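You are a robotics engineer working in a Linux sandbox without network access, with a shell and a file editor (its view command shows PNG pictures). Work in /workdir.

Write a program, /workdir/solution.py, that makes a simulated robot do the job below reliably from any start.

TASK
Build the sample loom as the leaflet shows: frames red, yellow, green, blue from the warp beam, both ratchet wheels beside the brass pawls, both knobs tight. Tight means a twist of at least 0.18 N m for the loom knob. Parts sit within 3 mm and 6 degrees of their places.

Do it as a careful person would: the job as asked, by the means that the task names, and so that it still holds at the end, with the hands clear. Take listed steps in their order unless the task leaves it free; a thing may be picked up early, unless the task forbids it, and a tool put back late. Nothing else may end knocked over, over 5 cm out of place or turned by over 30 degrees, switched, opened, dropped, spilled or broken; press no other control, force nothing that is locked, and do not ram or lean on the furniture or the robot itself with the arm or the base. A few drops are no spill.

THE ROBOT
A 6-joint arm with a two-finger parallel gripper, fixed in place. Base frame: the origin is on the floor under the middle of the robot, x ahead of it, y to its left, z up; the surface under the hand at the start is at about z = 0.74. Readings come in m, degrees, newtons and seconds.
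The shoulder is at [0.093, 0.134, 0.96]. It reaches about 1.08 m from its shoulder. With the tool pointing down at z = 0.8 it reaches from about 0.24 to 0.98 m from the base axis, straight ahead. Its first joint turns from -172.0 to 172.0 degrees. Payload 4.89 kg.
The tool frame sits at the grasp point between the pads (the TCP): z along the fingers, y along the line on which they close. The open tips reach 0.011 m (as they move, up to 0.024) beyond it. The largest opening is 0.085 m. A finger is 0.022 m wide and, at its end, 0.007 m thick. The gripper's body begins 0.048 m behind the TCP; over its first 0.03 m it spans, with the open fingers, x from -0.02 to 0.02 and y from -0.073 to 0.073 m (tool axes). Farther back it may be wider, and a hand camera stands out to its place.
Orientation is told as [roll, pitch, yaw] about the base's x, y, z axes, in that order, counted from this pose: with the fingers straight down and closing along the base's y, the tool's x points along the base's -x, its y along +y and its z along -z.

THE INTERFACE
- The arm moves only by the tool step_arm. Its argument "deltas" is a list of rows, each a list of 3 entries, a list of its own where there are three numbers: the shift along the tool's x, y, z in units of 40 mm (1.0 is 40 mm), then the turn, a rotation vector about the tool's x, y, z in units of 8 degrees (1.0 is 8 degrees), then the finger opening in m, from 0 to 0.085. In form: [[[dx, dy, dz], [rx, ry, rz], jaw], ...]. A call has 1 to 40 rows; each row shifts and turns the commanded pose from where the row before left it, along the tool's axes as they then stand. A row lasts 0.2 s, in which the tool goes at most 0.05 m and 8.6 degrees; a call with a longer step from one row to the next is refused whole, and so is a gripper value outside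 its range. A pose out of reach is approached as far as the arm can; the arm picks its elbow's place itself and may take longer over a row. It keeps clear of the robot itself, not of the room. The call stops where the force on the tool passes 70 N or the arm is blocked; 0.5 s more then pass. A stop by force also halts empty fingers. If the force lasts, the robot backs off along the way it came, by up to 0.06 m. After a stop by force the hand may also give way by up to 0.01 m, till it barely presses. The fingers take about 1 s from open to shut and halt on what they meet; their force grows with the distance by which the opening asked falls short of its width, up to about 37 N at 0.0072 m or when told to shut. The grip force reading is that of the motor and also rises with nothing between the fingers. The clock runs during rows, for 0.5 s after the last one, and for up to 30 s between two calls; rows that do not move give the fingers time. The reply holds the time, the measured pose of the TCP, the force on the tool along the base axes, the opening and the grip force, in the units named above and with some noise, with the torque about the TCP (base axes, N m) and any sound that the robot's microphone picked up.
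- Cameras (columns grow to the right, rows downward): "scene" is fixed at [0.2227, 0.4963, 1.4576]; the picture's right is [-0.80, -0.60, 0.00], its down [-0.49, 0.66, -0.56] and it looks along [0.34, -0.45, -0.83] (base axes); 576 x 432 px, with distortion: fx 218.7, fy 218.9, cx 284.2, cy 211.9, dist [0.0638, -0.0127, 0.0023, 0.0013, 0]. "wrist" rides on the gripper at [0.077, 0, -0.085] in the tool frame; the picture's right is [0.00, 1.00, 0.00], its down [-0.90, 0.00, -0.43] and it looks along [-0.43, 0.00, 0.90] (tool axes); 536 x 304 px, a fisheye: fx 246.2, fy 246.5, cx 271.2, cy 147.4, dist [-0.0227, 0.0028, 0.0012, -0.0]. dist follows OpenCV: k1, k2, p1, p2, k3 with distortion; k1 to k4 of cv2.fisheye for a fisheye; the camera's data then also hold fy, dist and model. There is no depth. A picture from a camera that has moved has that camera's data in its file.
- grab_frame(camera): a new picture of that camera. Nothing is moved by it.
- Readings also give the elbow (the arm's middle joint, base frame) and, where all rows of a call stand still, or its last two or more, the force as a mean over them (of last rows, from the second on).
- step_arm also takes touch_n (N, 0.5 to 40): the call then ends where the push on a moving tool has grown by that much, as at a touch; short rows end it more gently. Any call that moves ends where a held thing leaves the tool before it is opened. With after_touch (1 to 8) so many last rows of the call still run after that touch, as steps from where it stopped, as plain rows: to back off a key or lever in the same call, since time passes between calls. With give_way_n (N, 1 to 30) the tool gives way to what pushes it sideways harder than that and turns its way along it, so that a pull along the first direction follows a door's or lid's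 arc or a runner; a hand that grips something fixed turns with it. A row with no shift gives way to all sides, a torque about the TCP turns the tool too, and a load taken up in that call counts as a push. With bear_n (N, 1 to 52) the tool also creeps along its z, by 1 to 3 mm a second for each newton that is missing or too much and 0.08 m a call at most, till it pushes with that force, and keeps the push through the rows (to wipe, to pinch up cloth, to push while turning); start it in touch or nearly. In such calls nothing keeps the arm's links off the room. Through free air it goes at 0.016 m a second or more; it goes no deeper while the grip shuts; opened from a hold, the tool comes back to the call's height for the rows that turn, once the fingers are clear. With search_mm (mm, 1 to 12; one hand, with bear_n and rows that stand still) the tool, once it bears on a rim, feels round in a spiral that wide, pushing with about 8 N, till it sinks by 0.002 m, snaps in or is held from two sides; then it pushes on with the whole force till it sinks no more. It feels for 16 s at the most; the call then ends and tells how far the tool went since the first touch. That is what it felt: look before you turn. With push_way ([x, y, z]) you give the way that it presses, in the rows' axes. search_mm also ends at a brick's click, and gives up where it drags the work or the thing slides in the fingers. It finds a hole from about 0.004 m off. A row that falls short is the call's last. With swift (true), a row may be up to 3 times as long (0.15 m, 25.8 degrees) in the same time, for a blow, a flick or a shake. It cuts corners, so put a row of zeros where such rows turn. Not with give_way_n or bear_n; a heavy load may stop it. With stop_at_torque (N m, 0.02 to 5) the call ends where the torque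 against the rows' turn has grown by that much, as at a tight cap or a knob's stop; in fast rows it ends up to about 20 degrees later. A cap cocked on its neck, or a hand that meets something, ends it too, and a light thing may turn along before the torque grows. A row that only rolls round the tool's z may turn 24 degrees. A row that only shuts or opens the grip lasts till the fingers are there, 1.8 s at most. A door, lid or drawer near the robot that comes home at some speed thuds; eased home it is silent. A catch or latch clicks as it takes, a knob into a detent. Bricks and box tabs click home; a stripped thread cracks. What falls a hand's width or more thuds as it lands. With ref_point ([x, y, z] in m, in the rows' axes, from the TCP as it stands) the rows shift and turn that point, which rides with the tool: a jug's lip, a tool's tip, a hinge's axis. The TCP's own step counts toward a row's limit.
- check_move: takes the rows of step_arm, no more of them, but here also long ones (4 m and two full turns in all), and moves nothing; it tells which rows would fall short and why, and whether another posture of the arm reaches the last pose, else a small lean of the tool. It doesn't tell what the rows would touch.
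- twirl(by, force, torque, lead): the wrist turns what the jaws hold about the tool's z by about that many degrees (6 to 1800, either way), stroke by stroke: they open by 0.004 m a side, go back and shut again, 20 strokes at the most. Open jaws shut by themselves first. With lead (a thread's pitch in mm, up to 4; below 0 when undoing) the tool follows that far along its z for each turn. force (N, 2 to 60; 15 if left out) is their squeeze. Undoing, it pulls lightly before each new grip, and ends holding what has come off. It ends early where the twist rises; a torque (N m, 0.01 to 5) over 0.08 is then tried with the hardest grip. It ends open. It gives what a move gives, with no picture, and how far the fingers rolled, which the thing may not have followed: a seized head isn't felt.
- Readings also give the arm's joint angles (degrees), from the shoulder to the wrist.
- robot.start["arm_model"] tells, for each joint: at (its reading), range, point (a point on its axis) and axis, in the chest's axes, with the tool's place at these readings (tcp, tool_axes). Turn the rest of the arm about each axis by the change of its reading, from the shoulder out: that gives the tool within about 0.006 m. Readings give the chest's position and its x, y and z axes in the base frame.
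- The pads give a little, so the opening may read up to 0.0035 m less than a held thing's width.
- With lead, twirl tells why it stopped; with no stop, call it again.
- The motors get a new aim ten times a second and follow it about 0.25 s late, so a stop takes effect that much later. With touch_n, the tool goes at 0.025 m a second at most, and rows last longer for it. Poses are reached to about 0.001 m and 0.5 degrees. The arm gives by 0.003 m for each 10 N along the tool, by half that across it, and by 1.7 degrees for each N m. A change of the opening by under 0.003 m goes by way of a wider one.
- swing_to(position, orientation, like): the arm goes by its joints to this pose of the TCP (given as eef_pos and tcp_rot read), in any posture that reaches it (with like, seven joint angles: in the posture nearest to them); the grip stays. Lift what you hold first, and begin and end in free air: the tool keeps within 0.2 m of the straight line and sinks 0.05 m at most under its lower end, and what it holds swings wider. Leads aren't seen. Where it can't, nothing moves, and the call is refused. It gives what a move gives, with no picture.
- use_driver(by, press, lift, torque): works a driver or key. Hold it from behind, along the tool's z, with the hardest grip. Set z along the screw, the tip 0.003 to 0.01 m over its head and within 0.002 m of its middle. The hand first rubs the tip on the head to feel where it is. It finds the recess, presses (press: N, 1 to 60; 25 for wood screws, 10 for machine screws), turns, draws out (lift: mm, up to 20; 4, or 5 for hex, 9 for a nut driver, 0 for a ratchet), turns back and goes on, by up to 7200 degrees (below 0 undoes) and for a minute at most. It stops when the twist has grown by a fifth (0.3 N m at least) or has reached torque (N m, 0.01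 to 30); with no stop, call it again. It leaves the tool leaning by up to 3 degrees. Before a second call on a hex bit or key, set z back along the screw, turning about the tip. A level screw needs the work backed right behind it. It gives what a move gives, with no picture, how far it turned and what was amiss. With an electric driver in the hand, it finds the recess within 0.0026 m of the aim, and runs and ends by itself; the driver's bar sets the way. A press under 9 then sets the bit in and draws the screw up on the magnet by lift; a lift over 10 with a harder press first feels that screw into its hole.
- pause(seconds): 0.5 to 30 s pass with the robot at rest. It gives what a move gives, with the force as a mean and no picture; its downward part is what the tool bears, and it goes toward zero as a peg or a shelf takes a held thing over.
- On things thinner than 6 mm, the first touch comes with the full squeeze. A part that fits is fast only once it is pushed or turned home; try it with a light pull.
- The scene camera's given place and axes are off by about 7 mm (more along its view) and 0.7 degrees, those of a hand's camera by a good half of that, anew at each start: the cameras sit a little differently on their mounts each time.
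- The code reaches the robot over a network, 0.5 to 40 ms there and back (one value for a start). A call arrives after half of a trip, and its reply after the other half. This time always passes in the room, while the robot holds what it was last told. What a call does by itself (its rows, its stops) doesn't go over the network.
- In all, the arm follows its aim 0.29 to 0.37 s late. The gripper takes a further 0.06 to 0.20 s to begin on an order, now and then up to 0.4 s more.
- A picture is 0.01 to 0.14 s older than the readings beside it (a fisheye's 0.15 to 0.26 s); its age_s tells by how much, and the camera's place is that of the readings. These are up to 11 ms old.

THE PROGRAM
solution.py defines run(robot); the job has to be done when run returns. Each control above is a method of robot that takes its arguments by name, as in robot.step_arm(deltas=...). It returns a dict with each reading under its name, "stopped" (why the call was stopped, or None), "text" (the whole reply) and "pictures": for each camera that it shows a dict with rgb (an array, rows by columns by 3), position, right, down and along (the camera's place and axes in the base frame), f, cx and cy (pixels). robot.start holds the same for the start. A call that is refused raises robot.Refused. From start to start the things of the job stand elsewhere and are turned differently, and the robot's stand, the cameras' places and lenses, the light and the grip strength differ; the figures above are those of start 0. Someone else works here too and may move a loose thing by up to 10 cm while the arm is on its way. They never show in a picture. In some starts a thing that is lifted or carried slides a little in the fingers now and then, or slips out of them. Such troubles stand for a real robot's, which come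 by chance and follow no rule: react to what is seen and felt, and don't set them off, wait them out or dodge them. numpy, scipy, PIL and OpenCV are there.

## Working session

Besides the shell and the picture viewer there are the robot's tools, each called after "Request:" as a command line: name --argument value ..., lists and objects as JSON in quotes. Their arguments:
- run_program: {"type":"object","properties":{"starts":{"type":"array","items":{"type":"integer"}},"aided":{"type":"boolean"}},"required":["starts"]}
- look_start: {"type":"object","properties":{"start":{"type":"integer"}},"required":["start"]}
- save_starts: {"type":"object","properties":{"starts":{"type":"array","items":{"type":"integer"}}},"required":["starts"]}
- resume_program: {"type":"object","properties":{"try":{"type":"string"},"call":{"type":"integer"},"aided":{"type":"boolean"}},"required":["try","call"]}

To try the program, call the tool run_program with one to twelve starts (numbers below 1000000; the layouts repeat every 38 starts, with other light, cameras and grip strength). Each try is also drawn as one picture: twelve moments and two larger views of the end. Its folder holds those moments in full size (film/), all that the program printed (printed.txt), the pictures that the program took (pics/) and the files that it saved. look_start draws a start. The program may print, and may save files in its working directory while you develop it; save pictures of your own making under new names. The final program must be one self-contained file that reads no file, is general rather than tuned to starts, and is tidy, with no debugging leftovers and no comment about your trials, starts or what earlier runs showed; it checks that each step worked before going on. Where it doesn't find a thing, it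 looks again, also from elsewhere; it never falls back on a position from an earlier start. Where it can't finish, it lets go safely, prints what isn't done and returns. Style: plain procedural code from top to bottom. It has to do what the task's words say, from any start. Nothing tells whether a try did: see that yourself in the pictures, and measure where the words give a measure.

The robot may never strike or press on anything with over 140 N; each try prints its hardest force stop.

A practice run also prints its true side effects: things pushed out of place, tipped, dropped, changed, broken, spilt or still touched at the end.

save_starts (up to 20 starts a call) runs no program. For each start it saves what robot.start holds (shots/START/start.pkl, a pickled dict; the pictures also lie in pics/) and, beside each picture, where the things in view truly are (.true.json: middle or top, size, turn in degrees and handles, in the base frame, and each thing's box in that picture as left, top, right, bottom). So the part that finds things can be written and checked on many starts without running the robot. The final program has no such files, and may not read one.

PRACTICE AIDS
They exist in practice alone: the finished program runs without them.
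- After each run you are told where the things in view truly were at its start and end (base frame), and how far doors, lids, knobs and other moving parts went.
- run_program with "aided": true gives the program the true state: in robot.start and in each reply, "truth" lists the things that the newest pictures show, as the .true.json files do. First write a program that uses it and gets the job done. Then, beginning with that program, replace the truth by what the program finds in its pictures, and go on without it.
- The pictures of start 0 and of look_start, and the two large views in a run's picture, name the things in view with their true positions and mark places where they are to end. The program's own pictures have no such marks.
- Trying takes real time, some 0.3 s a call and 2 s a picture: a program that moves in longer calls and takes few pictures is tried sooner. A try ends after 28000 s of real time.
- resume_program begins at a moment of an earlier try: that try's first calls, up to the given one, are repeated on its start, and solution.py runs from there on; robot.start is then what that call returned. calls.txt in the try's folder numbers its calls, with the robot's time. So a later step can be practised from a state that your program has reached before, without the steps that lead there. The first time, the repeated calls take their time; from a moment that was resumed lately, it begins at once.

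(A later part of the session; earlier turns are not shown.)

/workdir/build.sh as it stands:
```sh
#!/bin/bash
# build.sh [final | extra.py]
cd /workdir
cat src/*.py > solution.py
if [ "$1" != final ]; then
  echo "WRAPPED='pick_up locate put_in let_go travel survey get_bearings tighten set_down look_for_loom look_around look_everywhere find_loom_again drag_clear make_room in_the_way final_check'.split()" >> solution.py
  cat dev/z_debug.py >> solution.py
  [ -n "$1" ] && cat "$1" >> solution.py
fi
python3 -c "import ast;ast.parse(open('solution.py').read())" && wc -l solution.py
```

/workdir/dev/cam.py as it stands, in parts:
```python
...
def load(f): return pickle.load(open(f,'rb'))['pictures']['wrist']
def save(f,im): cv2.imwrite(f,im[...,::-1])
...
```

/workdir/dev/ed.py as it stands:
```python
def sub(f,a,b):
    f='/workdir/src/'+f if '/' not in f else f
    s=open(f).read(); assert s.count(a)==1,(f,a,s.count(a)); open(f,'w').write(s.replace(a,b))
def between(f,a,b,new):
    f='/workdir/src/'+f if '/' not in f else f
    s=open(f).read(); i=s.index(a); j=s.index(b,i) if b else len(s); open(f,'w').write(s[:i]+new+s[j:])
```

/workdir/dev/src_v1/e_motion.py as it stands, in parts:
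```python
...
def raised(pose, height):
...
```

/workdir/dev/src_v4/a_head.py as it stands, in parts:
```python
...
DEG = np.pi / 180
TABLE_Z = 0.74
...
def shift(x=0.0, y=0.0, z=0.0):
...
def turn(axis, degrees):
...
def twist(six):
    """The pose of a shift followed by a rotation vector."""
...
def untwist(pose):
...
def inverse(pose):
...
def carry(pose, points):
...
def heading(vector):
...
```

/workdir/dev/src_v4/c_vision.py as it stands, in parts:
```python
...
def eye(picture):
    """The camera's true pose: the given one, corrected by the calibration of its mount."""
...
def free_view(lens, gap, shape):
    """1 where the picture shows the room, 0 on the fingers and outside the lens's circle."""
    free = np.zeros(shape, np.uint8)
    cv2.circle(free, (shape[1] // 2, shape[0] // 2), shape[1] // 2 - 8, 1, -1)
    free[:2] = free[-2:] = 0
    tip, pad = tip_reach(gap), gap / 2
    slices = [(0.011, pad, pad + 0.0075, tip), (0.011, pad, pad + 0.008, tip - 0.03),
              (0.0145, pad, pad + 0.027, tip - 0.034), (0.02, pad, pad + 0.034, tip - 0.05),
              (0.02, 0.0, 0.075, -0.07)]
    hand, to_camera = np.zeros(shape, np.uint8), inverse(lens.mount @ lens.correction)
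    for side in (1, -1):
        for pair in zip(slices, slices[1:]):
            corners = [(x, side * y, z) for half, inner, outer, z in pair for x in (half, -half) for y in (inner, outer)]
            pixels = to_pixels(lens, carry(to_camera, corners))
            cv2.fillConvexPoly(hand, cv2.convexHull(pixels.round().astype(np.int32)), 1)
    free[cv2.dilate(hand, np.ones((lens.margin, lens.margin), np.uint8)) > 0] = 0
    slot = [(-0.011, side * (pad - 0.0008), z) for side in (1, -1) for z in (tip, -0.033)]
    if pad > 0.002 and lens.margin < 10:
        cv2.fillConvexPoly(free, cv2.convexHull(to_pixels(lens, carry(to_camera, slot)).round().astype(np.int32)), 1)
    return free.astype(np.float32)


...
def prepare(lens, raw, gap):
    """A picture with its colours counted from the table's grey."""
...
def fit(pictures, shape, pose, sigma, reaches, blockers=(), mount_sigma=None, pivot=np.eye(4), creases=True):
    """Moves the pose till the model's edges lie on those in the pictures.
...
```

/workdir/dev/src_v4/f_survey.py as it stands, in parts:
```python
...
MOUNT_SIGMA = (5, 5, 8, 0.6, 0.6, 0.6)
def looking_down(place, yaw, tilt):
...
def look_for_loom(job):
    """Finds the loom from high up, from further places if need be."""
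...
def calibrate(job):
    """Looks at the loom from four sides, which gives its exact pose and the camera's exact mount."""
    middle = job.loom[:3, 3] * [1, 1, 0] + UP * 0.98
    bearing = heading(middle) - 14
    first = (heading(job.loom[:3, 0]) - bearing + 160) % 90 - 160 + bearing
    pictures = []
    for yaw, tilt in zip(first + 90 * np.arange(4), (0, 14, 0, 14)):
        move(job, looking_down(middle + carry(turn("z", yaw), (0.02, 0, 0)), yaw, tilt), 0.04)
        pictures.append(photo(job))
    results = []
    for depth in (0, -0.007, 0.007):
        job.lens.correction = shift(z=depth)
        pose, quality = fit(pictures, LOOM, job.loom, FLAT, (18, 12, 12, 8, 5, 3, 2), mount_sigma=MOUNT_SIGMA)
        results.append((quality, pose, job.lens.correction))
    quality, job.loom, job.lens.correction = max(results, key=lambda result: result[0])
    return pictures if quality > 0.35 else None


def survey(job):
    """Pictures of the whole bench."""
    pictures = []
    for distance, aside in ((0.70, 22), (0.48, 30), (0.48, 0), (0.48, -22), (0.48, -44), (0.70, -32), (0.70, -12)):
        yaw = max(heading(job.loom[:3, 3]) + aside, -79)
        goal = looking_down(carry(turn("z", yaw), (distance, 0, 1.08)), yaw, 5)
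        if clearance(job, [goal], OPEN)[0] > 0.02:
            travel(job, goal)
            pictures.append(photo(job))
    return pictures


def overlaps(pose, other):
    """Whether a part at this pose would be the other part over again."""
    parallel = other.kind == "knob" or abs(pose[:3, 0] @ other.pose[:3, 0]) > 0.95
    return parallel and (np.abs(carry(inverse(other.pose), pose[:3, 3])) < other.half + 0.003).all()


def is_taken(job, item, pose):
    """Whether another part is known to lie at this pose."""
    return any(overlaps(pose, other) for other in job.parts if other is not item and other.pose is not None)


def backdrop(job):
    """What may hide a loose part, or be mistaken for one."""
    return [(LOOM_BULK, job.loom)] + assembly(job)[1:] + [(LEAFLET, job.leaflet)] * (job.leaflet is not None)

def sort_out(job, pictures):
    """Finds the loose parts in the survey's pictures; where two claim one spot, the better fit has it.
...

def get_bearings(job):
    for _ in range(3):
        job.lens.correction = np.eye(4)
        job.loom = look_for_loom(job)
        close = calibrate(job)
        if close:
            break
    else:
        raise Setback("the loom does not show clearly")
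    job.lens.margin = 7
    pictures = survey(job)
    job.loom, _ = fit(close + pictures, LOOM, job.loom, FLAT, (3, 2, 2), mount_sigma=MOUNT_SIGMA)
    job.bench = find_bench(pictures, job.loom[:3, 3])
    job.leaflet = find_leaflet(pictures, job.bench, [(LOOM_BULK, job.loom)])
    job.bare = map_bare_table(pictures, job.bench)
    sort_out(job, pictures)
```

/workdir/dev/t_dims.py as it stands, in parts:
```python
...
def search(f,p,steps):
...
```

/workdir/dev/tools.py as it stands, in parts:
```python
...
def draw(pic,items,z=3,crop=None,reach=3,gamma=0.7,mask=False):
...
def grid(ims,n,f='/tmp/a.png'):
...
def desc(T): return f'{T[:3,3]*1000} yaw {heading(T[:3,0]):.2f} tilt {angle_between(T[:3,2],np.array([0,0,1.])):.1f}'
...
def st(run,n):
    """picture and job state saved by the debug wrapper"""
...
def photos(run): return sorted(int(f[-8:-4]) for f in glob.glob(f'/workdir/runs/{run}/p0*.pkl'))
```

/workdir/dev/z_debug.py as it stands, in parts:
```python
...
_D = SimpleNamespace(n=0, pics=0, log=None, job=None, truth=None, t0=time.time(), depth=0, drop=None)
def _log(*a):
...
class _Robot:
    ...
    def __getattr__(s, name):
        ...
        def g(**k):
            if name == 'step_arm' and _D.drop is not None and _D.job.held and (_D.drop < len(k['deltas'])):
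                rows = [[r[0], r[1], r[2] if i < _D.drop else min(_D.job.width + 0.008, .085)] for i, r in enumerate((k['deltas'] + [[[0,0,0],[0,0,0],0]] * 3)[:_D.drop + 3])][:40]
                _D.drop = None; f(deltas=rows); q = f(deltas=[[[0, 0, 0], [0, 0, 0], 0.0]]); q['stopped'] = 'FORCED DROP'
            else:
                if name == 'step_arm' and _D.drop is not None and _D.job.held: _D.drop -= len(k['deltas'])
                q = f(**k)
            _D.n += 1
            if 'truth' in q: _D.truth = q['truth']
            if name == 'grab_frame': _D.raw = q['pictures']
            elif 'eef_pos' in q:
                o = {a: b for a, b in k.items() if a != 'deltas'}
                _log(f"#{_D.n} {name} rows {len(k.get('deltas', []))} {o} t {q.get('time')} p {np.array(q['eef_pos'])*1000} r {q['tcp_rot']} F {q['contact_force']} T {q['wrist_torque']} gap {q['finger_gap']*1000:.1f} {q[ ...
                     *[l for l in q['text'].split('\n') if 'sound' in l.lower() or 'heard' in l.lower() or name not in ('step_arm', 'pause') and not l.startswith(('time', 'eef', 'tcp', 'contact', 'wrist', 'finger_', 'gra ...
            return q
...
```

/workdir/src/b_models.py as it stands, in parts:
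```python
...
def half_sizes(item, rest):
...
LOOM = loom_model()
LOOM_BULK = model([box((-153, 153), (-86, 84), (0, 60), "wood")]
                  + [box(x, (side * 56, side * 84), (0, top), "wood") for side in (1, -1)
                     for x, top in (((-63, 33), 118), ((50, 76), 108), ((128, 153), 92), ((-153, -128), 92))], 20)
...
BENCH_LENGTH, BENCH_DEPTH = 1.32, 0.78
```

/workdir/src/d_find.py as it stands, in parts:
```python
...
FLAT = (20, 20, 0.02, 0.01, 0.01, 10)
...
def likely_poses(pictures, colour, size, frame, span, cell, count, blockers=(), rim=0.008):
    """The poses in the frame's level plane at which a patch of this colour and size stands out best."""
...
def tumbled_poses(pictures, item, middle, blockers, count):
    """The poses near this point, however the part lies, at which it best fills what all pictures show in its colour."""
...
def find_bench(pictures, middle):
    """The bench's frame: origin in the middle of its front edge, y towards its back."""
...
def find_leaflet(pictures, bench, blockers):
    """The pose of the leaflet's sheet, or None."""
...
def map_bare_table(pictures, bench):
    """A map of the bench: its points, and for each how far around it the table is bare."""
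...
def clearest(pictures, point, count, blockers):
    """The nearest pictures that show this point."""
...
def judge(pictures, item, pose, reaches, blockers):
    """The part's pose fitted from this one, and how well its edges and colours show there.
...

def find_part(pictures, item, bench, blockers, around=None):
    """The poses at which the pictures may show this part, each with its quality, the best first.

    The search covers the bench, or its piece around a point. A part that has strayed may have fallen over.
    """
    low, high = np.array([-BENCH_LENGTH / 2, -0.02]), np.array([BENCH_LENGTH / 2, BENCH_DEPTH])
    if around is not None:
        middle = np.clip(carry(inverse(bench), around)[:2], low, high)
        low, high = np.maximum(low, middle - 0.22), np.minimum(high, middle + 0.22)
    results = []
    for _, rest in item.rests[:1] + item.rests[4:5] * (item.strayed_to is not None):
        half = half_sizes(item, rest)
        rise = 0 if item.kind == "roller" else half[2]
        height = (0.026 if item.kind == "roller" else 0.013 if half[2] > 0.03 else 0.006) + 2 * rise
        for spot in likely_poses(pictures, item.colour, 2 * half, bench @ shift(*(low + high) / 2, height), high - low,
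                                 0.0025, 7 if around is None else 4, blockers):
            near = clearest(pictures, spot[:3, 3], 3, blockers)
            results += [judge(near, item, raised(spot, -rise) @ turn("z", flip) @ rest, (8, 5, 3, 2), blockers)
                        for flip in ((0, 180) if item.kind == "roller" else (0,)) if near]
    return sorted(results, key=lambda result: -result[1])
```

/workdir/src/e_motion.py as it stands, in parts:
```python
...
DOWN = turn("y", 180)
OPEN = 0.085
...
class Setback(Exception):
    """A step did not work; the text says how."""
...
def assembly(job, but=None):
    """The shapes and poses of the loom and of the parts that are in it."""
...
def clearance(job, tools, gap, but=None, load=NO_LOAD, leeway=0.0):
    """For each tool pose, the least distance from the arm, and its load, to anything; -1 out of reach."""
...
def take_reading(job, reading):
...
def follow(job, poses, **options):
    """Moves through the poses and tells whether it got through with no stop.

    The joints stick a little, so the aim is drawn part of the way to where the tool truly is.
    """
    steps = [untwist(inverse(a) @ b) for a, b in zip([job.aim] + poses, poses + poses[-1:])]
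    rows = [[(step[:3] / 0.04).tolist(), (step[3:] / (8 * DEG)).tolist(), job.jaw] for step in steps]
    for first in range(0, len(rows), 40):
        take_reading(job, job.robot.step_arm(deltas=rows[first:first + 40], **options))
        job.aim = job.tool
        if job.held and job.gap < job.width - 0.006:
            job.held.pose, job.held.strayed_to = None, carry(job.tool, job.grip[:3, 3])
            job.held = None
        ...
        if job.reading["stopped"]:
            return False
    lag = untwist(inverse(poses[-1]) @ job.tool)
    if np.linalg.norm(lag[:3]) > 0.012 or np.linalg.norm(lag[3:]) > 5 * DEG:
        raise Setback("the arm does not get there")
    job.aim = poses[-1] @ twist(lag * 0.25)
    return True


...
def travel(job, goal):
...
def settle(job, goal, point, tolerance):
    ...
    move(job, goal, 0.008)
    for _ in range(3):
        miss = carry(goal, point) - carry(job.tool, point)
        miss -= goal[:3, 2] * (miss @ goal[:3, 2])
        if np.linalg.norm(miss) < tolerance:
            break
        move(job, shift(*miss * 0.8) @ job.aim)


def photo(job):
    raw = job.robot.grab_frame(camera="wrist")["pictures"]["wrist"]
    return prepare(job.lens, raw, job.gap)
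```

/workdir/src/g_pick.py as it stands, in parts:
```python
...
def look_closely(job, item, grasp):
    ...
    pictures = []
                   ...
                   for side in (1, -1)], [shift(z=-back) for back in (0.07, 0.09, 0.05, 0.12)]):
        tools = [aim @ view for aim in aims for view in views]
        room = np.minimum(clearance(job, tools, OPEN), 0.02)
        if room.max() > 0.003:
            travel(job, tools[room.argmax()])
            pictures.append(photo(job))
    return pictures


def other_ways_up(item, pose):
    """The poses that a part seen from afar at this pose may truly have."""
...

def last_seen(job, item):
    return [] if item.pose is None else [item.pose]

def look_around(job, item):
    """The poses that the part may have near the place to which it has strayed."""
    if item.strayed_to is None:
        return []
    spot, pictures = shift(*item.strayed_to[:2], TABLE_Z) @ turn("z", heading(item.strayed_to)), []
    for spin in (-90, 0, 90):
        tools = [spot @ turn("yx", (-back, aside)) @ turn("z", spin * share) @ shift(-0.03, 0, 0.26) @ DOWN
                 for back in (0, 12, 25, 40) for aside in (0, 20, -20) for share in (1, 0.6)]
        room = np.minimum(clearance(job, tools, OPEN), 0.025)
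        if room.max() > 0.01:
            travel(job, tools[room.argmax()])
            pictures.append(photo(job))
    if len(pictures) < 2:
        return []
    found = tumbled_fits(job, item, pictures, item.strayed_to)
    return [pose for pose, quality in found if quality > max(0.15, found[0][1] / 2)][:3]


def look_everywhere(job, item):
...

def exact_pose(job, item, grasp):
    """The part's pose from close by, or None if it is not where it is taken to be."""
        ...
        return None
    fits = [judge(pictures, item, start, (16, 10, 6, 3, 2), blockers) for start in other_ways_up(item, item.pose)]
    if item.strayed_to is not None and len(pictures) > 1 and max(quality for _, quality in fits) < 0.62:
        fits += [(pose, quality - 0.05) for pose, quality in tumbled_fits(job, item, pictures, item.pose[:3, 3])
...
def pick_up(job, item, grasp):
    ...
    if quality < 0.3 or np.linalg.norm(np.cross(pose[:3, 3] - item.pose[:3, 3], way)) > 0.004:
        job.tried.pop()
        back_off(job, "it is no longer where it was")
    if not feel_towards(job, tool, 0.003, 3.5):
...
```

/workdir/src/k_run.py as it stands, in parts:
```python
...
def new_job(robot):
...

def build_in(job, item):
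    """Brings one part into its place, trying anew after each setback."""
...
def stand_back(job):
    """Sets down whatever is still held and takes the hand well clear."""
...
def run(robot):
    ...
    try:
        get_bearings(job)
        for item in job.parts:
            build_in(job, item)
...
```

```bash
cd /workdir && echo ---3; awk '/locate reed rail/{n++} n==2' runs/021_start3/log.txt | grep 'judge\|tumbled\|grasp \|!!\|look' | cut -c1-150 | head -14; echo ---16;  awk '/locate take-up/{n++} n==1' runs/021_start16/log.txt | grep -v 'travel\|photo$' | sed -e 's/step_arm //' -e 's/ F .*//' | cut -c1-150 | head -50; grep 'take-up' runs/021_start16/log.txt | head -2
```

```text
---3
 > look_around reed rail
  tumbled q 0.63 [ 357.04 -560.83  758.93] yaw 132.50 tilt 101.7 truth d [ 0.04 -0.83  1.93] dyaw -179.5 tilt 0
  tumbled q 0.44 [ 378.82 -583.92  756.73] yaw 132.19 tilt 0.6 truth d [ 21.82 -23.92  -0.27] dyaw -179.8 tilt 0
  tumbled q 0.40 [ 379.5  -583.17  759.89] yaw 132.29 tilt 81.9 truth d [ 22.5  -23.17   2.89] dyaw -179.7 tilt 0
 < look_around cpu 7s
 > plan_grasp reed rail
 grasp [ 87.99  -0.    19.12  49.61  -0.   173.03] open 36 direct False turns 2
 judge 2 q 0.58 [ 356.21 -561.45  754.06] yaw 132.32 tilt 90.0 truth d [-0.79 -1.45 -2.94] dyaw -179.7 tilt 0
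 tumbled q 0.63 [ 355.95 -558.53  756.06] yaw -47.89 tilt 78.7 truth d [-1.05  1.47 -0.94] dyaw 0.1 tilt 0
 tumbled q 0.54 [ 367.93 -572.5   755.61] yaw -49.43 tilt 89.9 truth d [ 10.93 -12.5   -1.39] dyaw -1.4 tilt 0
 tumbled q 0.39 [ 384.88 -589.09  763.3 ] yaw -52.02 tilt 90.0 truth d [ 27.88 -29.09   6.3 ] dyaw -4.0 tilt 0
 judge 1 q 0.65 [ 347.96 -549.36  761.54] yaw -48.17 tilt 90.0 truth d [-9.04 10.64  4.54] dyaw -0.2 tilt 0
 > plan_grasp reed rail
 grasp [-87.99  -0.    19.12   0.   -32.     0.  ] open 36 direct False turns 2
---16
> locate take-up roller
 #66 rows 1 {} t 178.7 p [ 472.8 -736.2  865.7] r [-0.2, 0.5, 26.2]
 > look_around take-up roller
 > look_everywhere take-up roller
  > survey
    #67 rows 17 {} t 182.8 p [ 583.9 -390.8 1081.4] r [0.3, 5.2, -33.8]
    #69 rows 8 {} t 185.2 p [ 432.3 -209.  1080.4] r [0.2, 5.1, -25.8]
    #71 rows 9 {} t 187.7 p [ 270.7 -398.9 1082.1] r [-0.1, 4.9, -55.7]
    #73 rows 7 {} t 189.8 p [ 101.8 -468.9 1080.2] r [0.1, 5.2, -77.6]
    #75 rows 3 {} t 191.2 p [  91.7 -471.5 1080.3] r [0.1, 5.2, -79.1]
    #77 rows 8 {} t 193.5 p [ 132.7 -686.7 1079.9] r [0.1, 5.2, -79.1]
    #79 rows 6 {} t 195.4 p [ 265.2 -647.5 1080.6] r [0.0, 5.0, -67.7]
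  > sort_out
  take-up roller [ 558.27 -969.18  767.86] yaw 132.34 tilt 5.4truth d [452.27  10.82  -0.14] dyaw 81.3 tilt 8
  red heddle frame [ 672.28 -445.43  792.23] yaw -48.45 tilt 0.4truth d [ 0.28 -0.43 -0.77] dyaw -0.5 tilt 0
  yellow heddle frame [ 769.11 -356.27  794.53] yaw -47.81 tilt 0.3truth d [-1.89  0.73  1.53] dyaw 0.2 tilt 0
  green heddle frame [ 639.35 -474.64  791.82] yaw -48.26 tilt 0.4truth d [ 0.35 -0.64 -1.18] dyaw -0.3 tilt 0
  blue heddle frame [ 738.67 -386.52  790.52] yaw -48.22 tilt 0.3truth d [ 0.67 -0.52 -2.48] dyaw -0.2 tilt 0
  reed [ 704.88 -416.17  783.83] yaw -48.17 tilt 0.2truth d [-0.12 -0.17 -1.17] dyaw -0.2 tilt 0
  reed rail [ 214.17 -874.95  757.14] yaw -42.11 tilt 22.6truth d [-0.83 -0.95  0.14] dyaw -0.1 tilt 0
  back cross beam [ 625.28 -326.28  757.1 ] yaw 41.80 tilt 0.1truth d [ 0.28 -0.28 -0.9 ] dyaw -0.2 tilt 0
  front cross beam [ 585.17 -281.67  756.96] yaw 41.78 tilt 0.0truth d [ 0.17 -0.67 -1.04] dyaw -0.2 tilt 0
  castle board [ 170.14 -980.79  756.24] yaw -69.72 tilt 4.4truth d [1.14 1.21 2.24] dyaw 0.3 tilt 7
  first knob [ 103.18 -722.37  757.88] yaw 26.35 tilt 0.0truth d [-0.82  0.63 -0.12] dyaw 30.4 tilt 0
  second knob [  55.62 -769.65  758.07] yaw 4.82 tilt 0.0truth d [-0.38  0.35  0.07] dyaw -12.2 tilt 0
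  < sort_out cpu 45s
 < look_everywhere cpu 46s
 > plan_grasp take-up roller
 grasp None
 < plan_grasp cpu 93s
 > plan_grasp take-up roller
 grasp None
 < plan_grasp cpu 99s
 > plan_grasp take-up roller
 grasp [45.78 -2.72 15.41  9.74 31.92  2.79] open 48 direct False turns 0
 < plan_grasp cpu 80s
  #81 rows 26 {} t 231.3 p [ 472.8 -878.2  896.6] r [11.6, 29.4, 143.6]
  #83 rows 5 {} t 233.0 p [ 549.7 -865.   843.3] r [11.6, 29.4, 143.6]
 judge 2 q 0.08 [ 607.07 -936.09  762.07] yaw 135.50 tilt 10.8 truth d [501.07  43.91  -5.93] dyaw 84.5 tilt 8
 judge 2 q 0.07 [ 605.39 -935.45  765.1 ] yaw -45.08 tilt 7.3 truth d [499.39  44.55  -2.9 ] dyaw -96.1 tilt 8
 tumbled q 0.31 [ 665.46 -781.87  784.62] yaw 54.69 tilt 52.4 truth d [559.46 198.13  16.62] dyaw 3.7 tilt 8
 tumbled q 0.20 [ 556.6  -927.91  783.69] yaw 55.17 tilt 39.5 truth d [450.6   52.09  15.69] dyaw 4.2 tilt 8
 tumbled q 0.18 [ 551.1  -936.08  803.55] yaw -111.22 tilt 66.3 truth d [445.1   43.92  35.55] dyaw -162.2 tilt 8
 judge 1 q 0.28 [ 556.98 -927.31  784.85] yaw 55.32 tilt 40.2 truth d [450.98  52.69  16.85] dyaw 4.3 tilt 8
 > plan_grasp take-up roller
 grasp [ -45.78    2.72   15.41   48.68  -14.85 -169.78] open 48 direct False turns 0
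 < plan_grasp cpu 82s
  #85 rows 5 {} t 264.7 p [ 468.  -875.6  891.8] r [11.8, 31.4, 144.0]
  #87 rows 5 {} t 266.5 p [ 545.5 -862.   839.6] r [11.8, 31.3, 144.0]
 judge 2 q 0.07 [ 605.35 -936.32  766.34] yaw -46.01 tilt 5.9 truth d [499.35  43.68  -1.66] dyaw -97.0 tilt 8
 take-up roller None
> locate take-up roller
```

```bash
cd /workdir && export OMP_NUM_THREADS=1 && cat > /tmp/t.py <<'E'
exec(open('/workdir/dev/tools.py').read())
run='021_start16'
ps=[st(run,n) for n in (68,70,72,74,76,78,80)]; job=ps[-1][1]; pics=[p for p,_ in ps]; it=job.by['take-up roller']
t=[t for t in pics[-2].truth if t['name']==it.name][0]; print(t)
it.strayed_to=None
res=find_part(pics,it,job.bench,backdrop(job))
for p,q in res: print(f'{q:.2f}',desc(p),np.linalg.norm(p[:3,3]-t['centre']).round(3))
T=shift(*t['centre'])@turn('z',t['yaw']+90)
near=clearest(pics,T[:3,3],3,backdrop(job)); ims=[]
for fl in (0,180):
    p,q=judge(near,it,T@turn('z',fl),(8,5,3,2),backdrop(job)); print(q,desc(p))
    ims+=[draw(k,[(it.shape,p)],3,crop=(450,350)) for k in near]
grid(ims,3); print(desc(job.bench), carry(inverse(job.bench),t['centre']))
E
python3 /tmp/t.py
```

```text
{'name': 'take-up roller', 'centre': [0.106, -0.98, 0.768], 'size': [0.031, 0.176, 0.031], 'yaw': -39.0, 'tilt': 8, 'foot_top_z': [0.74, 0.796]}
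0.57 [ 639.65 -311.23  760.61] yaw 41.11 tilt 0.9 0.856
0.55 [ 606.22 -340.83  760.92] yaw -138.09 tilt 0.4 0.812
0.52 [ 639.2  -311.33  761.  ] yaw -138.25 tilt 0.1 0.855
0.51 [ 598.78 -266.63  762.31] yaw 41.59 tilt 0.5 0.867
0.50 [ 565.83 -296.02  762.3 ] yaw -138.13 tilt 0.3 0.824
0.49 [ 606.24 -340.8   760.92] yaw 41.85 tilt 0.3 0.812
0.46 [ 598.79 -266.69  762.18] yaw -138.19 tilt 0.0 0.867
0.45 [ 558.27 -969.18  767.86] yaw 132.34 tilt 5.4 0.452
0.45 [ 565.76 -296.11  762.29] yaw 41.81 tilt 0.2 0.824
0.43 [ 558.95 -969.65  769.18] yaw -47.50 tilt 3.7 0.453
0.39 [ 599.11 -927.52  765.82] yaw 137.52 tilt 2.2 0.496
0.35 [ 598.94 -927.32  766.1 ] yaw -42.24 tilt 0.0 0.496
0.32 [ 575.83 -368.18  760.72] yaw -138.02 tilt 0.1 0.771
0.31 [ 575.99 -367.92  760.73] yaw 41.82 tilt 0.1 0.772
0.4022889307244384 [ 107.71 -976.64  769.32] yaw 51.10 tilt 8.4
0.37548378534369503 [ 107.86 -976.34  769.48] yaw -128.77 tilt 8.5
[ 309.73 -462.26  740.  ] yaw -134.73 tilt 0.0 [0.51 0.22 0.03]
```

View /tmp/a.png

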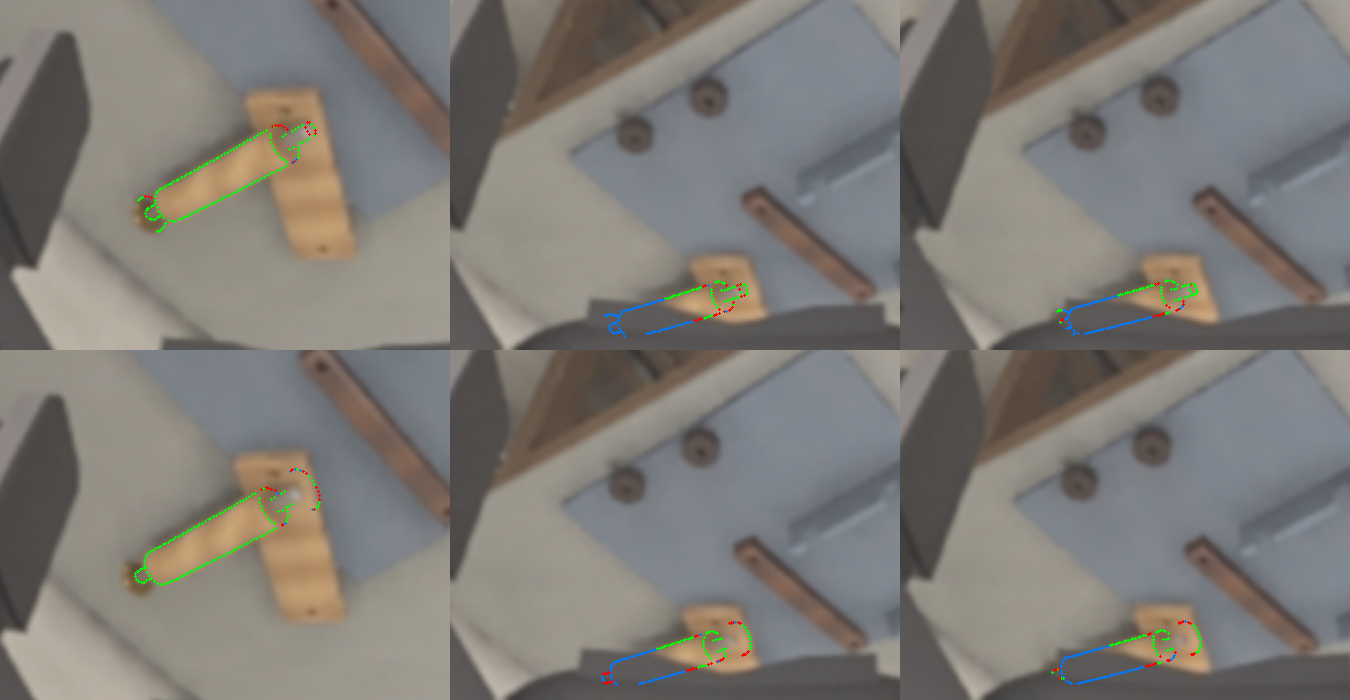

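```bash
cd /workdir && export OMP_NUM_THREADS=1 && cat > /tmp/t.py <<'E'
exec(open('/workdir/dev/tools.py').read())
run='021_start16'
a,job=st(run,74); b,_=st(run,80); c,_=st(run,82); d,_=st('021_start1',[n for n in photos('021_start1') if n>=282][0])
it=job.by['take-up roller']; T=shift(.55827,-.96918,.76786)@turn('z',132.34)
grid([draw(a,[],1,mask=True),draw(b,[(it.shape,T)],1,mask=True),draw(c,[(it.shape,T)],1,mask=True),draw(d,[],1,mask=True)],2)
im=Image.open('/tmp/a.png'); im.resize((im.width*3//2,im.height*3//2)).save('/tmp/a.png')
print(carry(inverse(job.bench),T[:3,3]),carry(inverse(job.leaflet),T[:3,3]))
E
python3 /tmp/t.py
```

```text
Traceback (most recent call last):
ValueError: not enough values to unpack (expected 2, got 0)

During handling of the above exception, another exception occurred:

Traceback (most recent call last):
  File "/tmp/t.py", line 7, in <module>
    print(carry(inverse(job.bench),T[:3,3]),carry(inverse(job.leaflet),T[:3,3]))
                                                  ~~~~~~~^^^^^^^^^^^^^
  File "<string>", line 50, in inverse
numpy.linalg.LinAlgError: 0-dimensional array given. Array must be at least two-dimensional
```

View /tmp/a.png

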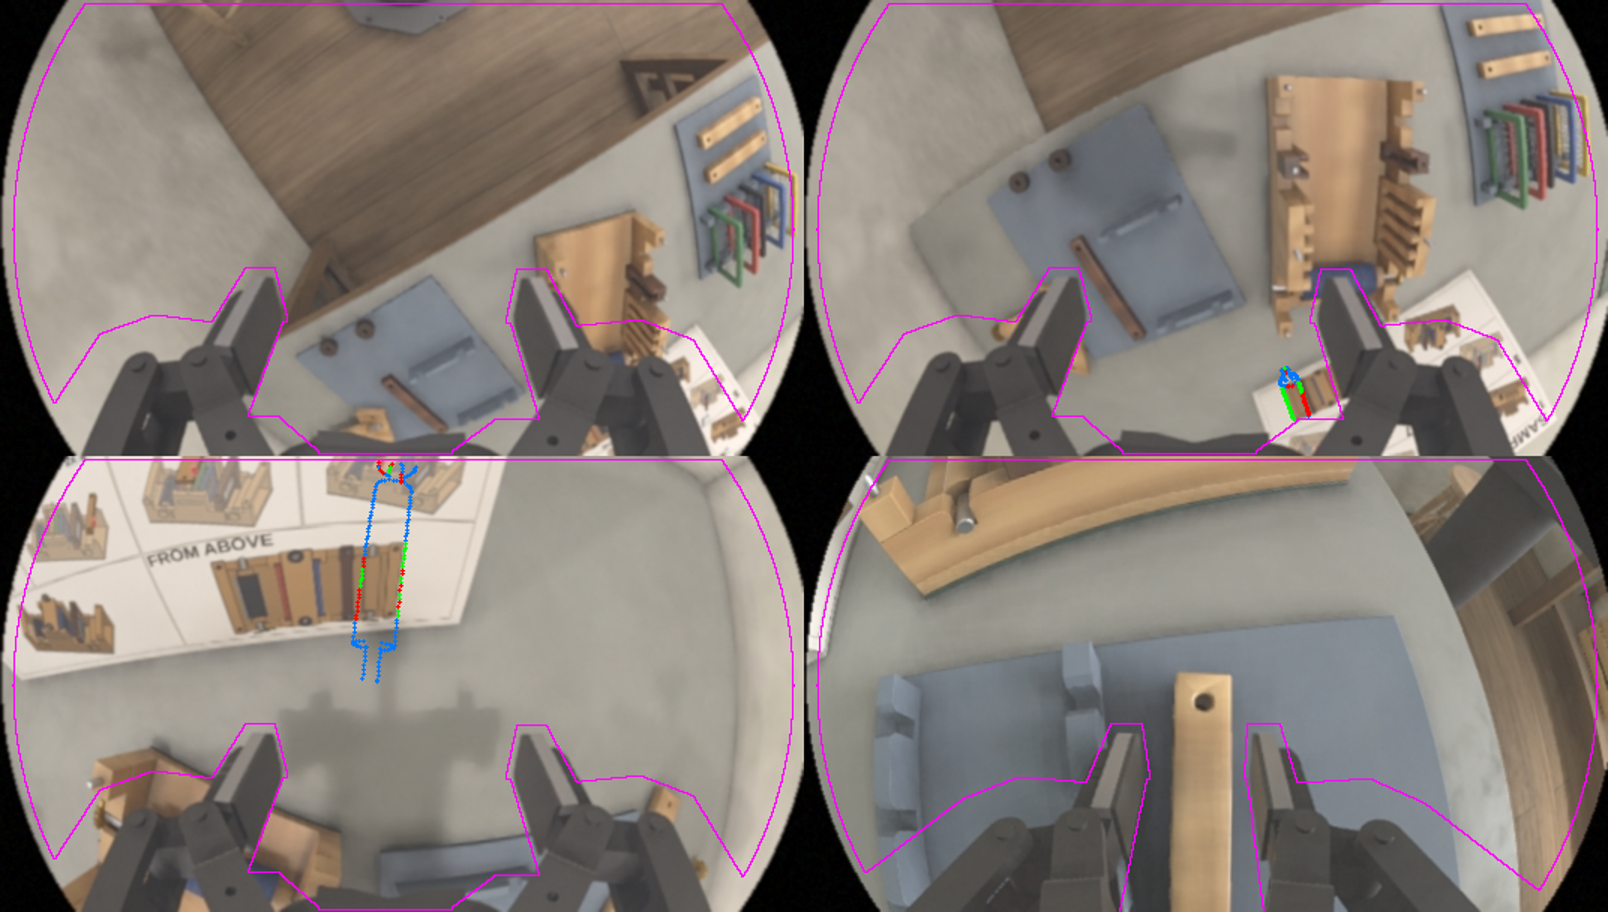

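```bash
cd /workdir && export OMP_NUM_THREADS=1 && cat > /tmp/t.py <<'E'
exec(open('/workdir/dev/tools.py').read())
import os
for r in sorted(glob.glob('runs/01[789]_*')+glob.glob('runs/021_*')):
    try: d=pickle.load(open(r+'/end.pkl','rb'))
    except OSError: continue
    if d['bench'] is None: continue
    L=d['leaflet']; B=inverse(d['bench'])
    print(r[5:],'bench',d['bench'][:2,3],round(heading(d['bench'][:3,0])),'loom',carry(B,d['loom'][:3,3])[:2],'leaf',None if L is None else (carry(B,L[:3,3]),round(heading((B@L)[:3,0]))))
E
python3 /tmp/t.py | sed 's/array//'
```

```text
017_start0 bench [ 0.35 -0.14] -135 loom [0.01 0.21] leaf (([0.01, 0.47, 0.  ]), 13)
017_start14 bench [ 0.38 -0.18] -135 loom [-0.02  0.19] leaf (([0.02, 0.47, 0.  ]), -8)
017_start17 bench [ 0.39 -0.1 ] -135 loom [-0.03  0.19] leaf (([-0.02,  0.46,  0.  ]), 1)
017_start19 bench [ 0.27 -0.28] -135 loom [-0.    0.25] leaf (([0.01, 0.46, 0.  ]), 5)
017_start41 bench [ 0.42 -0.14] -135 loom [0.03 0.21] leaf (([0.01, 0.46, 0.01]), 1)
017_start5 bench [ 0.38 -0.25] -135 loom [-0.    0.21] leaf (([0.01, 0.47, 0.01]), 13)
017_start9 bench [ 0.38 -0.18] -135 loom [0.04 0.21] leaf (([-0.01,  0.47,  0.01]), 6)
018_start1 bench [ 0.42 -0.28] -135 loom [-0.03  0.21] leaf (([0.04, 0.47, 0.01]), 7)
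018_start10 bench [ 0.42 -0.29] -135 loom [-0.    0.19] leaf (([0.03, 0.47, 0.01]), 3)
018_start12 bench [ 0.38 -0.25] -135 loom [0.05 0.24] leaf (([0.02, 0.43, 0.01]), 2)
018_start13 bench [ 0.38 -0.11] -135 loom [0.   0.23] leaf (([-0.02,  0.45,  0.01]), -13)
018_start2 bench [ 0.45 -0.18] -135 loom [-0.06  0.19] leaf (([0.01, 0.47, 0.01]), -4)
018_start54 bench [ 0.31 -0.46] -135 loom [0.04 0.22] leaf None
018_start6 bench [ 0.34 -0.21] -135 loom [-0.01  0.15] leaf (([-0.  ,  0.47,  0.01]), -3)
018_start8 bench [ 0.42 -0.28] -135 loom [0.01 0.23] leaf (([0.01, 0.42, 0.01]), 0)
019_start1 bench [ 0.42 -0.29] -135 loom [-0.03  0.21] leaf (([0.04, 0.47, 0.01]), 7)
019_start12 bench [ 0.38 -0.25] -135 loom [0.05 0.24] leaf (([0.02, 0.43, 0.01]), 2)
019_start13 bench [ 0.38 -0.11] -135 loom [-0.    0.23] leaf (([-0.02,  0.45,  0.01]), -13)
019_start17 bench [ 0.38 -0.11] -135 loom [-0.03  0.19] leaf (([-0.02,  0.46,  0.01]), 1)
019_start2 bench [ 0.45 -0.18] -135 loom [-0.06  0.19] leaf (([0.01, 0.47, 0.01]), -4)
019_start6 bench [ 0.34 -0.21] -135 loom [-0.01  0.15] leaf (([-0.  ,  0.47,  0.01]), -3)
021_start1 bench [ 0.42 -0.29] -135 loom [-0.03  0.21] leaf (([0.04, 0.47, 0.01]), 7)
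021_start12 bench [ 0.38 -0.25] -135 loom [0.05 0.24] leaf (([0.02, 0.43, 0.01]), 2)
021_start13 bench [ 0.38 -0.11] -135 loom [-0.    0.23] leaf (([-0.02,  0.45,  0.01]), -13)
021_start14 bench [ 0.38 -0.18] -135 loom [-0.03  0.19] leaf (([0.02, 0.47, 0.01]), -8)
021_start15 bench [ 0.31 -0.25] -135 loom [0.   0.21] leaf (([-0.02,  0.45,  0.  ]), -3)
021_start16 bench [ 0.31 -0.46] -135 loom [0.04 0.22] leaf None
021_start18 bench [ 0.34 -0.28] -135 loom [-0.01  0.23] leaf (([-0.  ,  0.46,  0.01]), -13)
021_start3 bench [ 0.42 -0.14] -135 loom [0.02 0.21] leaf (([0.  , 0.46, 0.01]), 1)
021_start4 bench [ 0.42 -0.21] -135 loom [-0.    0.21] leaf (([0.03, 0.47, 0.  ]), 1)
```

```bash
cd /workdir && export OMP_NUM_THREADS=1 && python3 - <<'E'
exec(open('/workdir/dev/ed.py').read())
sub('c_vision.py','''(0.02, pad, pad + 0.034, tip - 0.05),
              (0.02, 0.0, 0.075, -0.07)]''','''(0.02, pad, pad + 0.034, tip - 0.05),
              (0.02, 0.0, pad + 0.034, -0.048), (0.02, 0.0, 0.075, -0.07)]''')
between('d_find.py','def find_part(',None,'''def find_part(pictures, item, bench, blockers):
    """The poses on the bench at which the pictures may show this part, each with its quality.

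    A part that has strayed may have fallen over.
    """
    results = []
    for _, rest in item.rests[:1] + item.rests[4:5] * (item.strayed_to is not None):
        half = half_sizes(item, rest)
        rise = 0 if item.kind == "roller" else half[2]
        height = (0.026 if item.kind == "roller" else 0.013 if half[2] > 0.03 else 0.006) + 2 * rise
        for spot in likely_poses(pictures, item.colour, 2 * half, bench @ shift(0, BENCH_DEPTH / 2 - 0.01, height),
                                 (BENCH_LENGTH, BENCH_DEPTH + 0.02), 0.0025, 10, blockers):
            near = clearest(pictures, spot[:3, 3], 3, blockers)
            results += [judge(near, item, raised(spot, -rise) @ turn("z", flip) @ rest, (8, 5, 3, 2), blockers)
                        for flip in ((0, 180) if item.kind == "roller" else (0,)) if near]
    return results


''')
f='e_motion.py'
sub(f,'''    lag = untwist(inverse(poses[-1]) @ job.tool)
    if np.linalg.norm(lag[:3]) > 0.012 or np.linalg.norm(lag[3:]) > 5 * DEG:
        raise Setback("the arm does not get there")
    job.aim = poses[-1] @ twist(lag * 0.25)
    return True
''','''    for _ in range(3):
        lag = untwist(inverse(poses[-1]) @ job.tool)
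        if np.linalg.norm(lag[:3]) < 0.008 and np.linalg.norm(lag[3:]) < 3 * DEG:
            job.aim = poses[-1] @ twist(lag * 0.25)
            return True
        take_reading(job, job.robot.pause(seconds=0.5))
    job.aim = job.tool
    raise Setback("the arm does not get there")
''')
sub(f,'''    return prepare(job.lens, raw, job.gap)
''','''    return prepare(job.lens, raw, job.gap)


def picture_from(job, tools, least_room):
    """A list with a picture from the first of these poses that has room, or an empty one."""
    room = np.minimum(clearance(job, tools, OPEN), least_room + 0.015)
    if room.max() < least_room:
        return []
    travel(job, tools[room.argmax()])
    return [photo(job)]
''')
f='f_survey.py'
between(f,'def survey(job):','def overlaps','''def survey(job):
    """Pictures of the bench from above."""
    pictures = []
    for distance, aside in ((0.70, 22), (0.48, 30), (0.48, 0), (0.48, -22), (0.48, -44), (0.70, -32), (0.70, -12)):
        yaw = max(heading(job.loom[:3, 3]) + aside, -79)
        pictures += picture_from(job, [looking_down(carry(turn("z", yaw), (distance, 0, 1.08)), yaw, 5)], 0.02)
    return pictures


def survey_the_back(job):
    """Pictures of the back of the bench, which the fingers hide from above."""
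    pictures = []
    for along in (0.38, 0.1, -0.25):
        pictures += picture_from(job, [job.bench @ looking_down((along, depth, 0.34), 90, -22)
                                       for depth in (0.2, 0.12, 0.04, -0.04, -0.12)], 0.02)
    return pictures


def look_at(job, point, spin, distance):
    """A list with a picture of the table around this point, with the hand turned by about this spin."""
    spot = shift(*point[:2], TABLE_Z) @ turn("z", heading(point))
    return picture_from(job, [spot @ turn("yx", (-back, aside)) @ turn("z", spin * share) @ shift(-0.03, 0, distance) @ DOWN
                              for back in (0, 12, 25, 40) for aside in (0, 20, -20) for share in (1, 0.6)], 0.01)


''')
between(f,'def get_bearings(job):',None,'''def get_bearings(job):
    """Finds the loom, the bench, the leaflet and the loose parts."""
    job.lens.correction, job.lens.margin = np.eye(4), 19
    job.loom = look_for_loom(job)
    close = calibrate(job)
    job.lens.margin = 7
    pictures = survey(job)
    job.loom, _ = fit(close + pictures, LOOM, job.loom, FLAT, (3, 2, 2), mount_sigma=MOUNT_SIGMA)
    job.bench = find_bench(pictures, job.loom[:3, 3])
    pictures += survey_the_back(job)
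    job.leaflet = find_leaflet(pictures, job.bench, [(LOOM_BULK, job.loom)])
    job.bare = map_bare_table(pictures, job.bench)
    sort_out(job, pictures)


''')
sub(f,'''    return pictures if quality > 0.35 else None
''','''    if quality < 0.35:
        raise Setback("the loom does not show clearly")
    return pictures
''')
f='g_pick.py'
sub(f,'''        tools = [aim @ view for aim in aims for view in views]
        room = np.minimum(clearance(job, tools, OPEN), 0.02)
        if room.max() > 0.003:
            travel(job, tools[room.argmax()])
            pictures.append(photo(job))
''','''        pictures += picture_from(job, [aim @ view for aim in aims for view in views], 0.004)
''')
between(f,'def other_ways_up(','def last_seen','''def best_way_up(pictures, item, pose, reaches, blockers):
    """The best fit, with its quality, among this pose and those that look much the same from afar."""
    poses = [pose]
    if item.kind == "knob":
        poses += [shift(*pose[:3, 3]) @ turn("z", yaw) @ turn("y", tilt)
                  for tilt in (0, 45, 90, 180) for yaw in range(0, 360, 45 if tilt % 180 else 360)]
    elif item.kind != "frame":
        poses += [pose @ (turn("z", 180) if item.kind == "roller" else turn("x", 90))]
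    return max((judge(pictures, item, start, reaches, blockers) for start in poses), key=lambda result: result[1])


def tumbled_fits(job, item, pictures, middle):
    """The poses near this point at which the pictures may show the part, each with its quality, the best first."""
    fits = [best_way_up(pictures, item, pose, (8, 5, 3, 2), assembly(job))
            for pose in tumbled_poses(pictures, item, middle, assembly(job), 6)]
    return sorted([result for result in fits if not is_taken(job, item, result[0])], key=lambda result: -result[1])


''')
between(f,'def look_around(','def exact_pose','''def look_around(job, item):
    """The poses that the part may have near the place to which it has strayed."""
    if item.strayed_to is None:
        return []
    pictures = [picture for spin in (-90, 0, 90) for picture in look_at(job, item.strayed_to, spin, 0.26)]
    fits = tumbled_fits(job, item, pictures, item.strayed_to) if len(pictures) > 1 else []
    return [pose for pose, quality in fits if quality > max(0.15, fits[0][1] / 2)][:3]


def look_everywhere(job, item):
    """The poses that the part may have anywhere on the bench, which is seen from another side at each search."""
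    spots = [(along, depth, 0) for depth, way in ((0.1, 1), (0.36, -1)) for along in way * np.linspace(-0.5, 0.5, 5)]
    spin = (0, 90, -90)[job.searches % 3]
    claims = sort_out(job, [picture for spot in carry(job.bench, spots) for picture in look_at(job, spot, spin, 0.3)])
    return [pose for _, owner, pose in claims if owner is item and not is_taken(job, item, pose)][:4]


''')
sub(f,"fits = [judge(pictures, item, start, (16, 10, 6, 3, 2), blockers) for start in other_ways_up(item, item.pose)]","fits = [best_way_up(pictures, item, item.pose, (16, 10, 6, 3, 2), blockers)]")
sub(f,"max(quality for _, quality in fits) < 0.62","fits[0][1] < 0.62")
sub(f,"        job.tried.pop()\n","")
f='k_run.py'
sub(f,'''def build_in(job, item):''','''def begin(job):
    for _ in range(3):
        try:
            return get_bearings(job)
        except Setback as setback:
            print(f"Looking round: {setback}")
    raise Setback("the loom and its parts could not be made out")


def build_in(job, item):''')
sub(f,'''        get_bearings(job)
        for item''','''        begin(job)
        for item''')
E
sed -i "s/travel survey/travel survey survey_the_back/" build.sh
cat > /tmp/t.py <<'E'
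exec(open('/workdir/dev/tools.py').read())
ims=[]
for run,n in (('021_start16',74),('021_start1',282),('021_start4',None),('021_start4',-1),('021_start12',None),('021_start13',None)):
    ns=photos(run)
    if n is None or n<0:
        c=[k for k in ns if pickle.load(open(f'runs/{run}/p{k:04d}.pkl','rb'))['held']]; n=c[-1] if n else c[5 if run[-1]!='3' else 1]
    ims.append(draw(st(run,n)[0],[],1,mask=True))
grid(ims,3)
for run in ('021_start16','021_start13','021_start4','021_start18'):
    _,job=st(run,photos(run)[20]); job.leaflet=None
    for along in (0.38,.1,-.25): print(run,along,clearance(job,[job.bench @ looking_down((along, depth, 0.34), 90, -22) for depth in (0.2, 0.12, 0.04, -0.04, -0.12)],OPEN))
E
python3 /tmp/t.py
```

```text
021_start16 0.38 [ 0.05  0.05  0.05 -1.   -1.  ]
021_start16 0.1 [0.05 0.05 0.05 0.05 0.05]
021_start16 -0.25 [0.05 0.05 0.05 0.05 0.05]
021_start13 0.38 [ 0.05  0.05 -1.   -1.   -1.  ]
021_start13 0.1 [0.05 0.05 0.05 0.05 0.05]
021_start13 -0.25 [0.05 0.05 0.05 0.05 0.05]
021_start4 0.38 [ 0.05  0.05  0.05 -1.   -1.  ]
021_start4 0.1 [0.05 0.05 0.05 0.05 0.05]
021_start4 -0.25 [0.05 0.05 0.05 0.05 0.05]
021_start18 0.38 [ 0.05  0.05  0.05 -1.   -1.  ]
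021_start18 0.1 [ 0.05  0.05  0.05  0.05 -1.  ]
021_start18 -0.25 [0.05 0.05 0.05 0.05 0.05]
```

View /tmp/a.png

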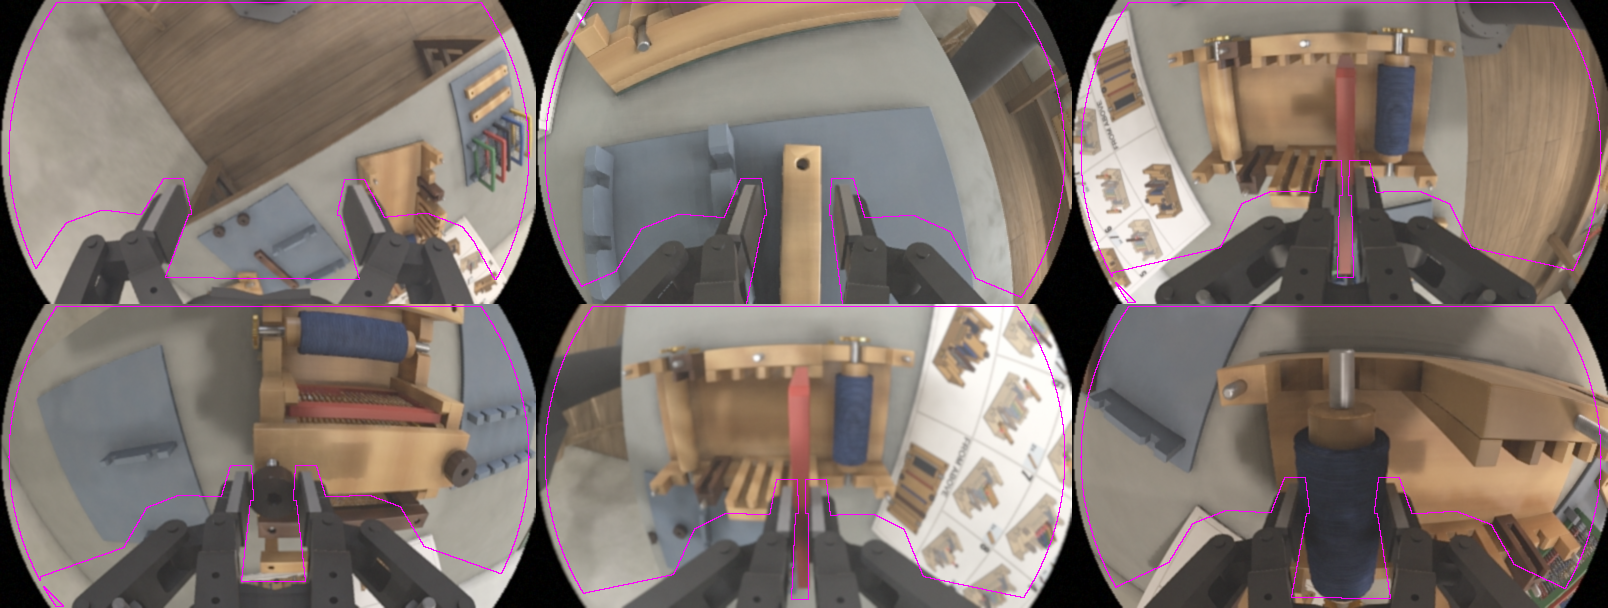

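```bash
cd /workdir && python3 - <<'E'
exec(open('/workdir/dev/ed.py').read())
sub('c_vision.py',"free[:2] = free[-2:] = 0","free[:2] = free[-24:] = 0")
E
cat > dev/x8.py <<'E'
def dev_run(robot):
    job=new_job(robot); begin(job); rng=np.random.default_rng(int(abs(job.loom[0,3])*1e6)); res=[]
    globals()['print']=lambda *a,**k: _log(*a,'' ) if 'file' not in k else __import__('builtins').print(*a,**k)
    for item in job.parts:
        d=_D.drop=int(rng.integers(4,36)) if rng.random()<(0.7 if item.kind=='knob' else 0.45) else None; _log('=== drop',item.name,d or 0)
        try: build_in(job,item); res.append('+' if d else '.')
        except Setback as e:
            res.append('F' if d else 'f'); _log('=== FAILED',item.name)
            stand_back(job); photo(job)
            if item.name=='castle board': break
    stand_back(job); __import__('builtins').print(''.join(res))
E
./build.sh dev/x8.py
```

```text
1700 solution.py
```

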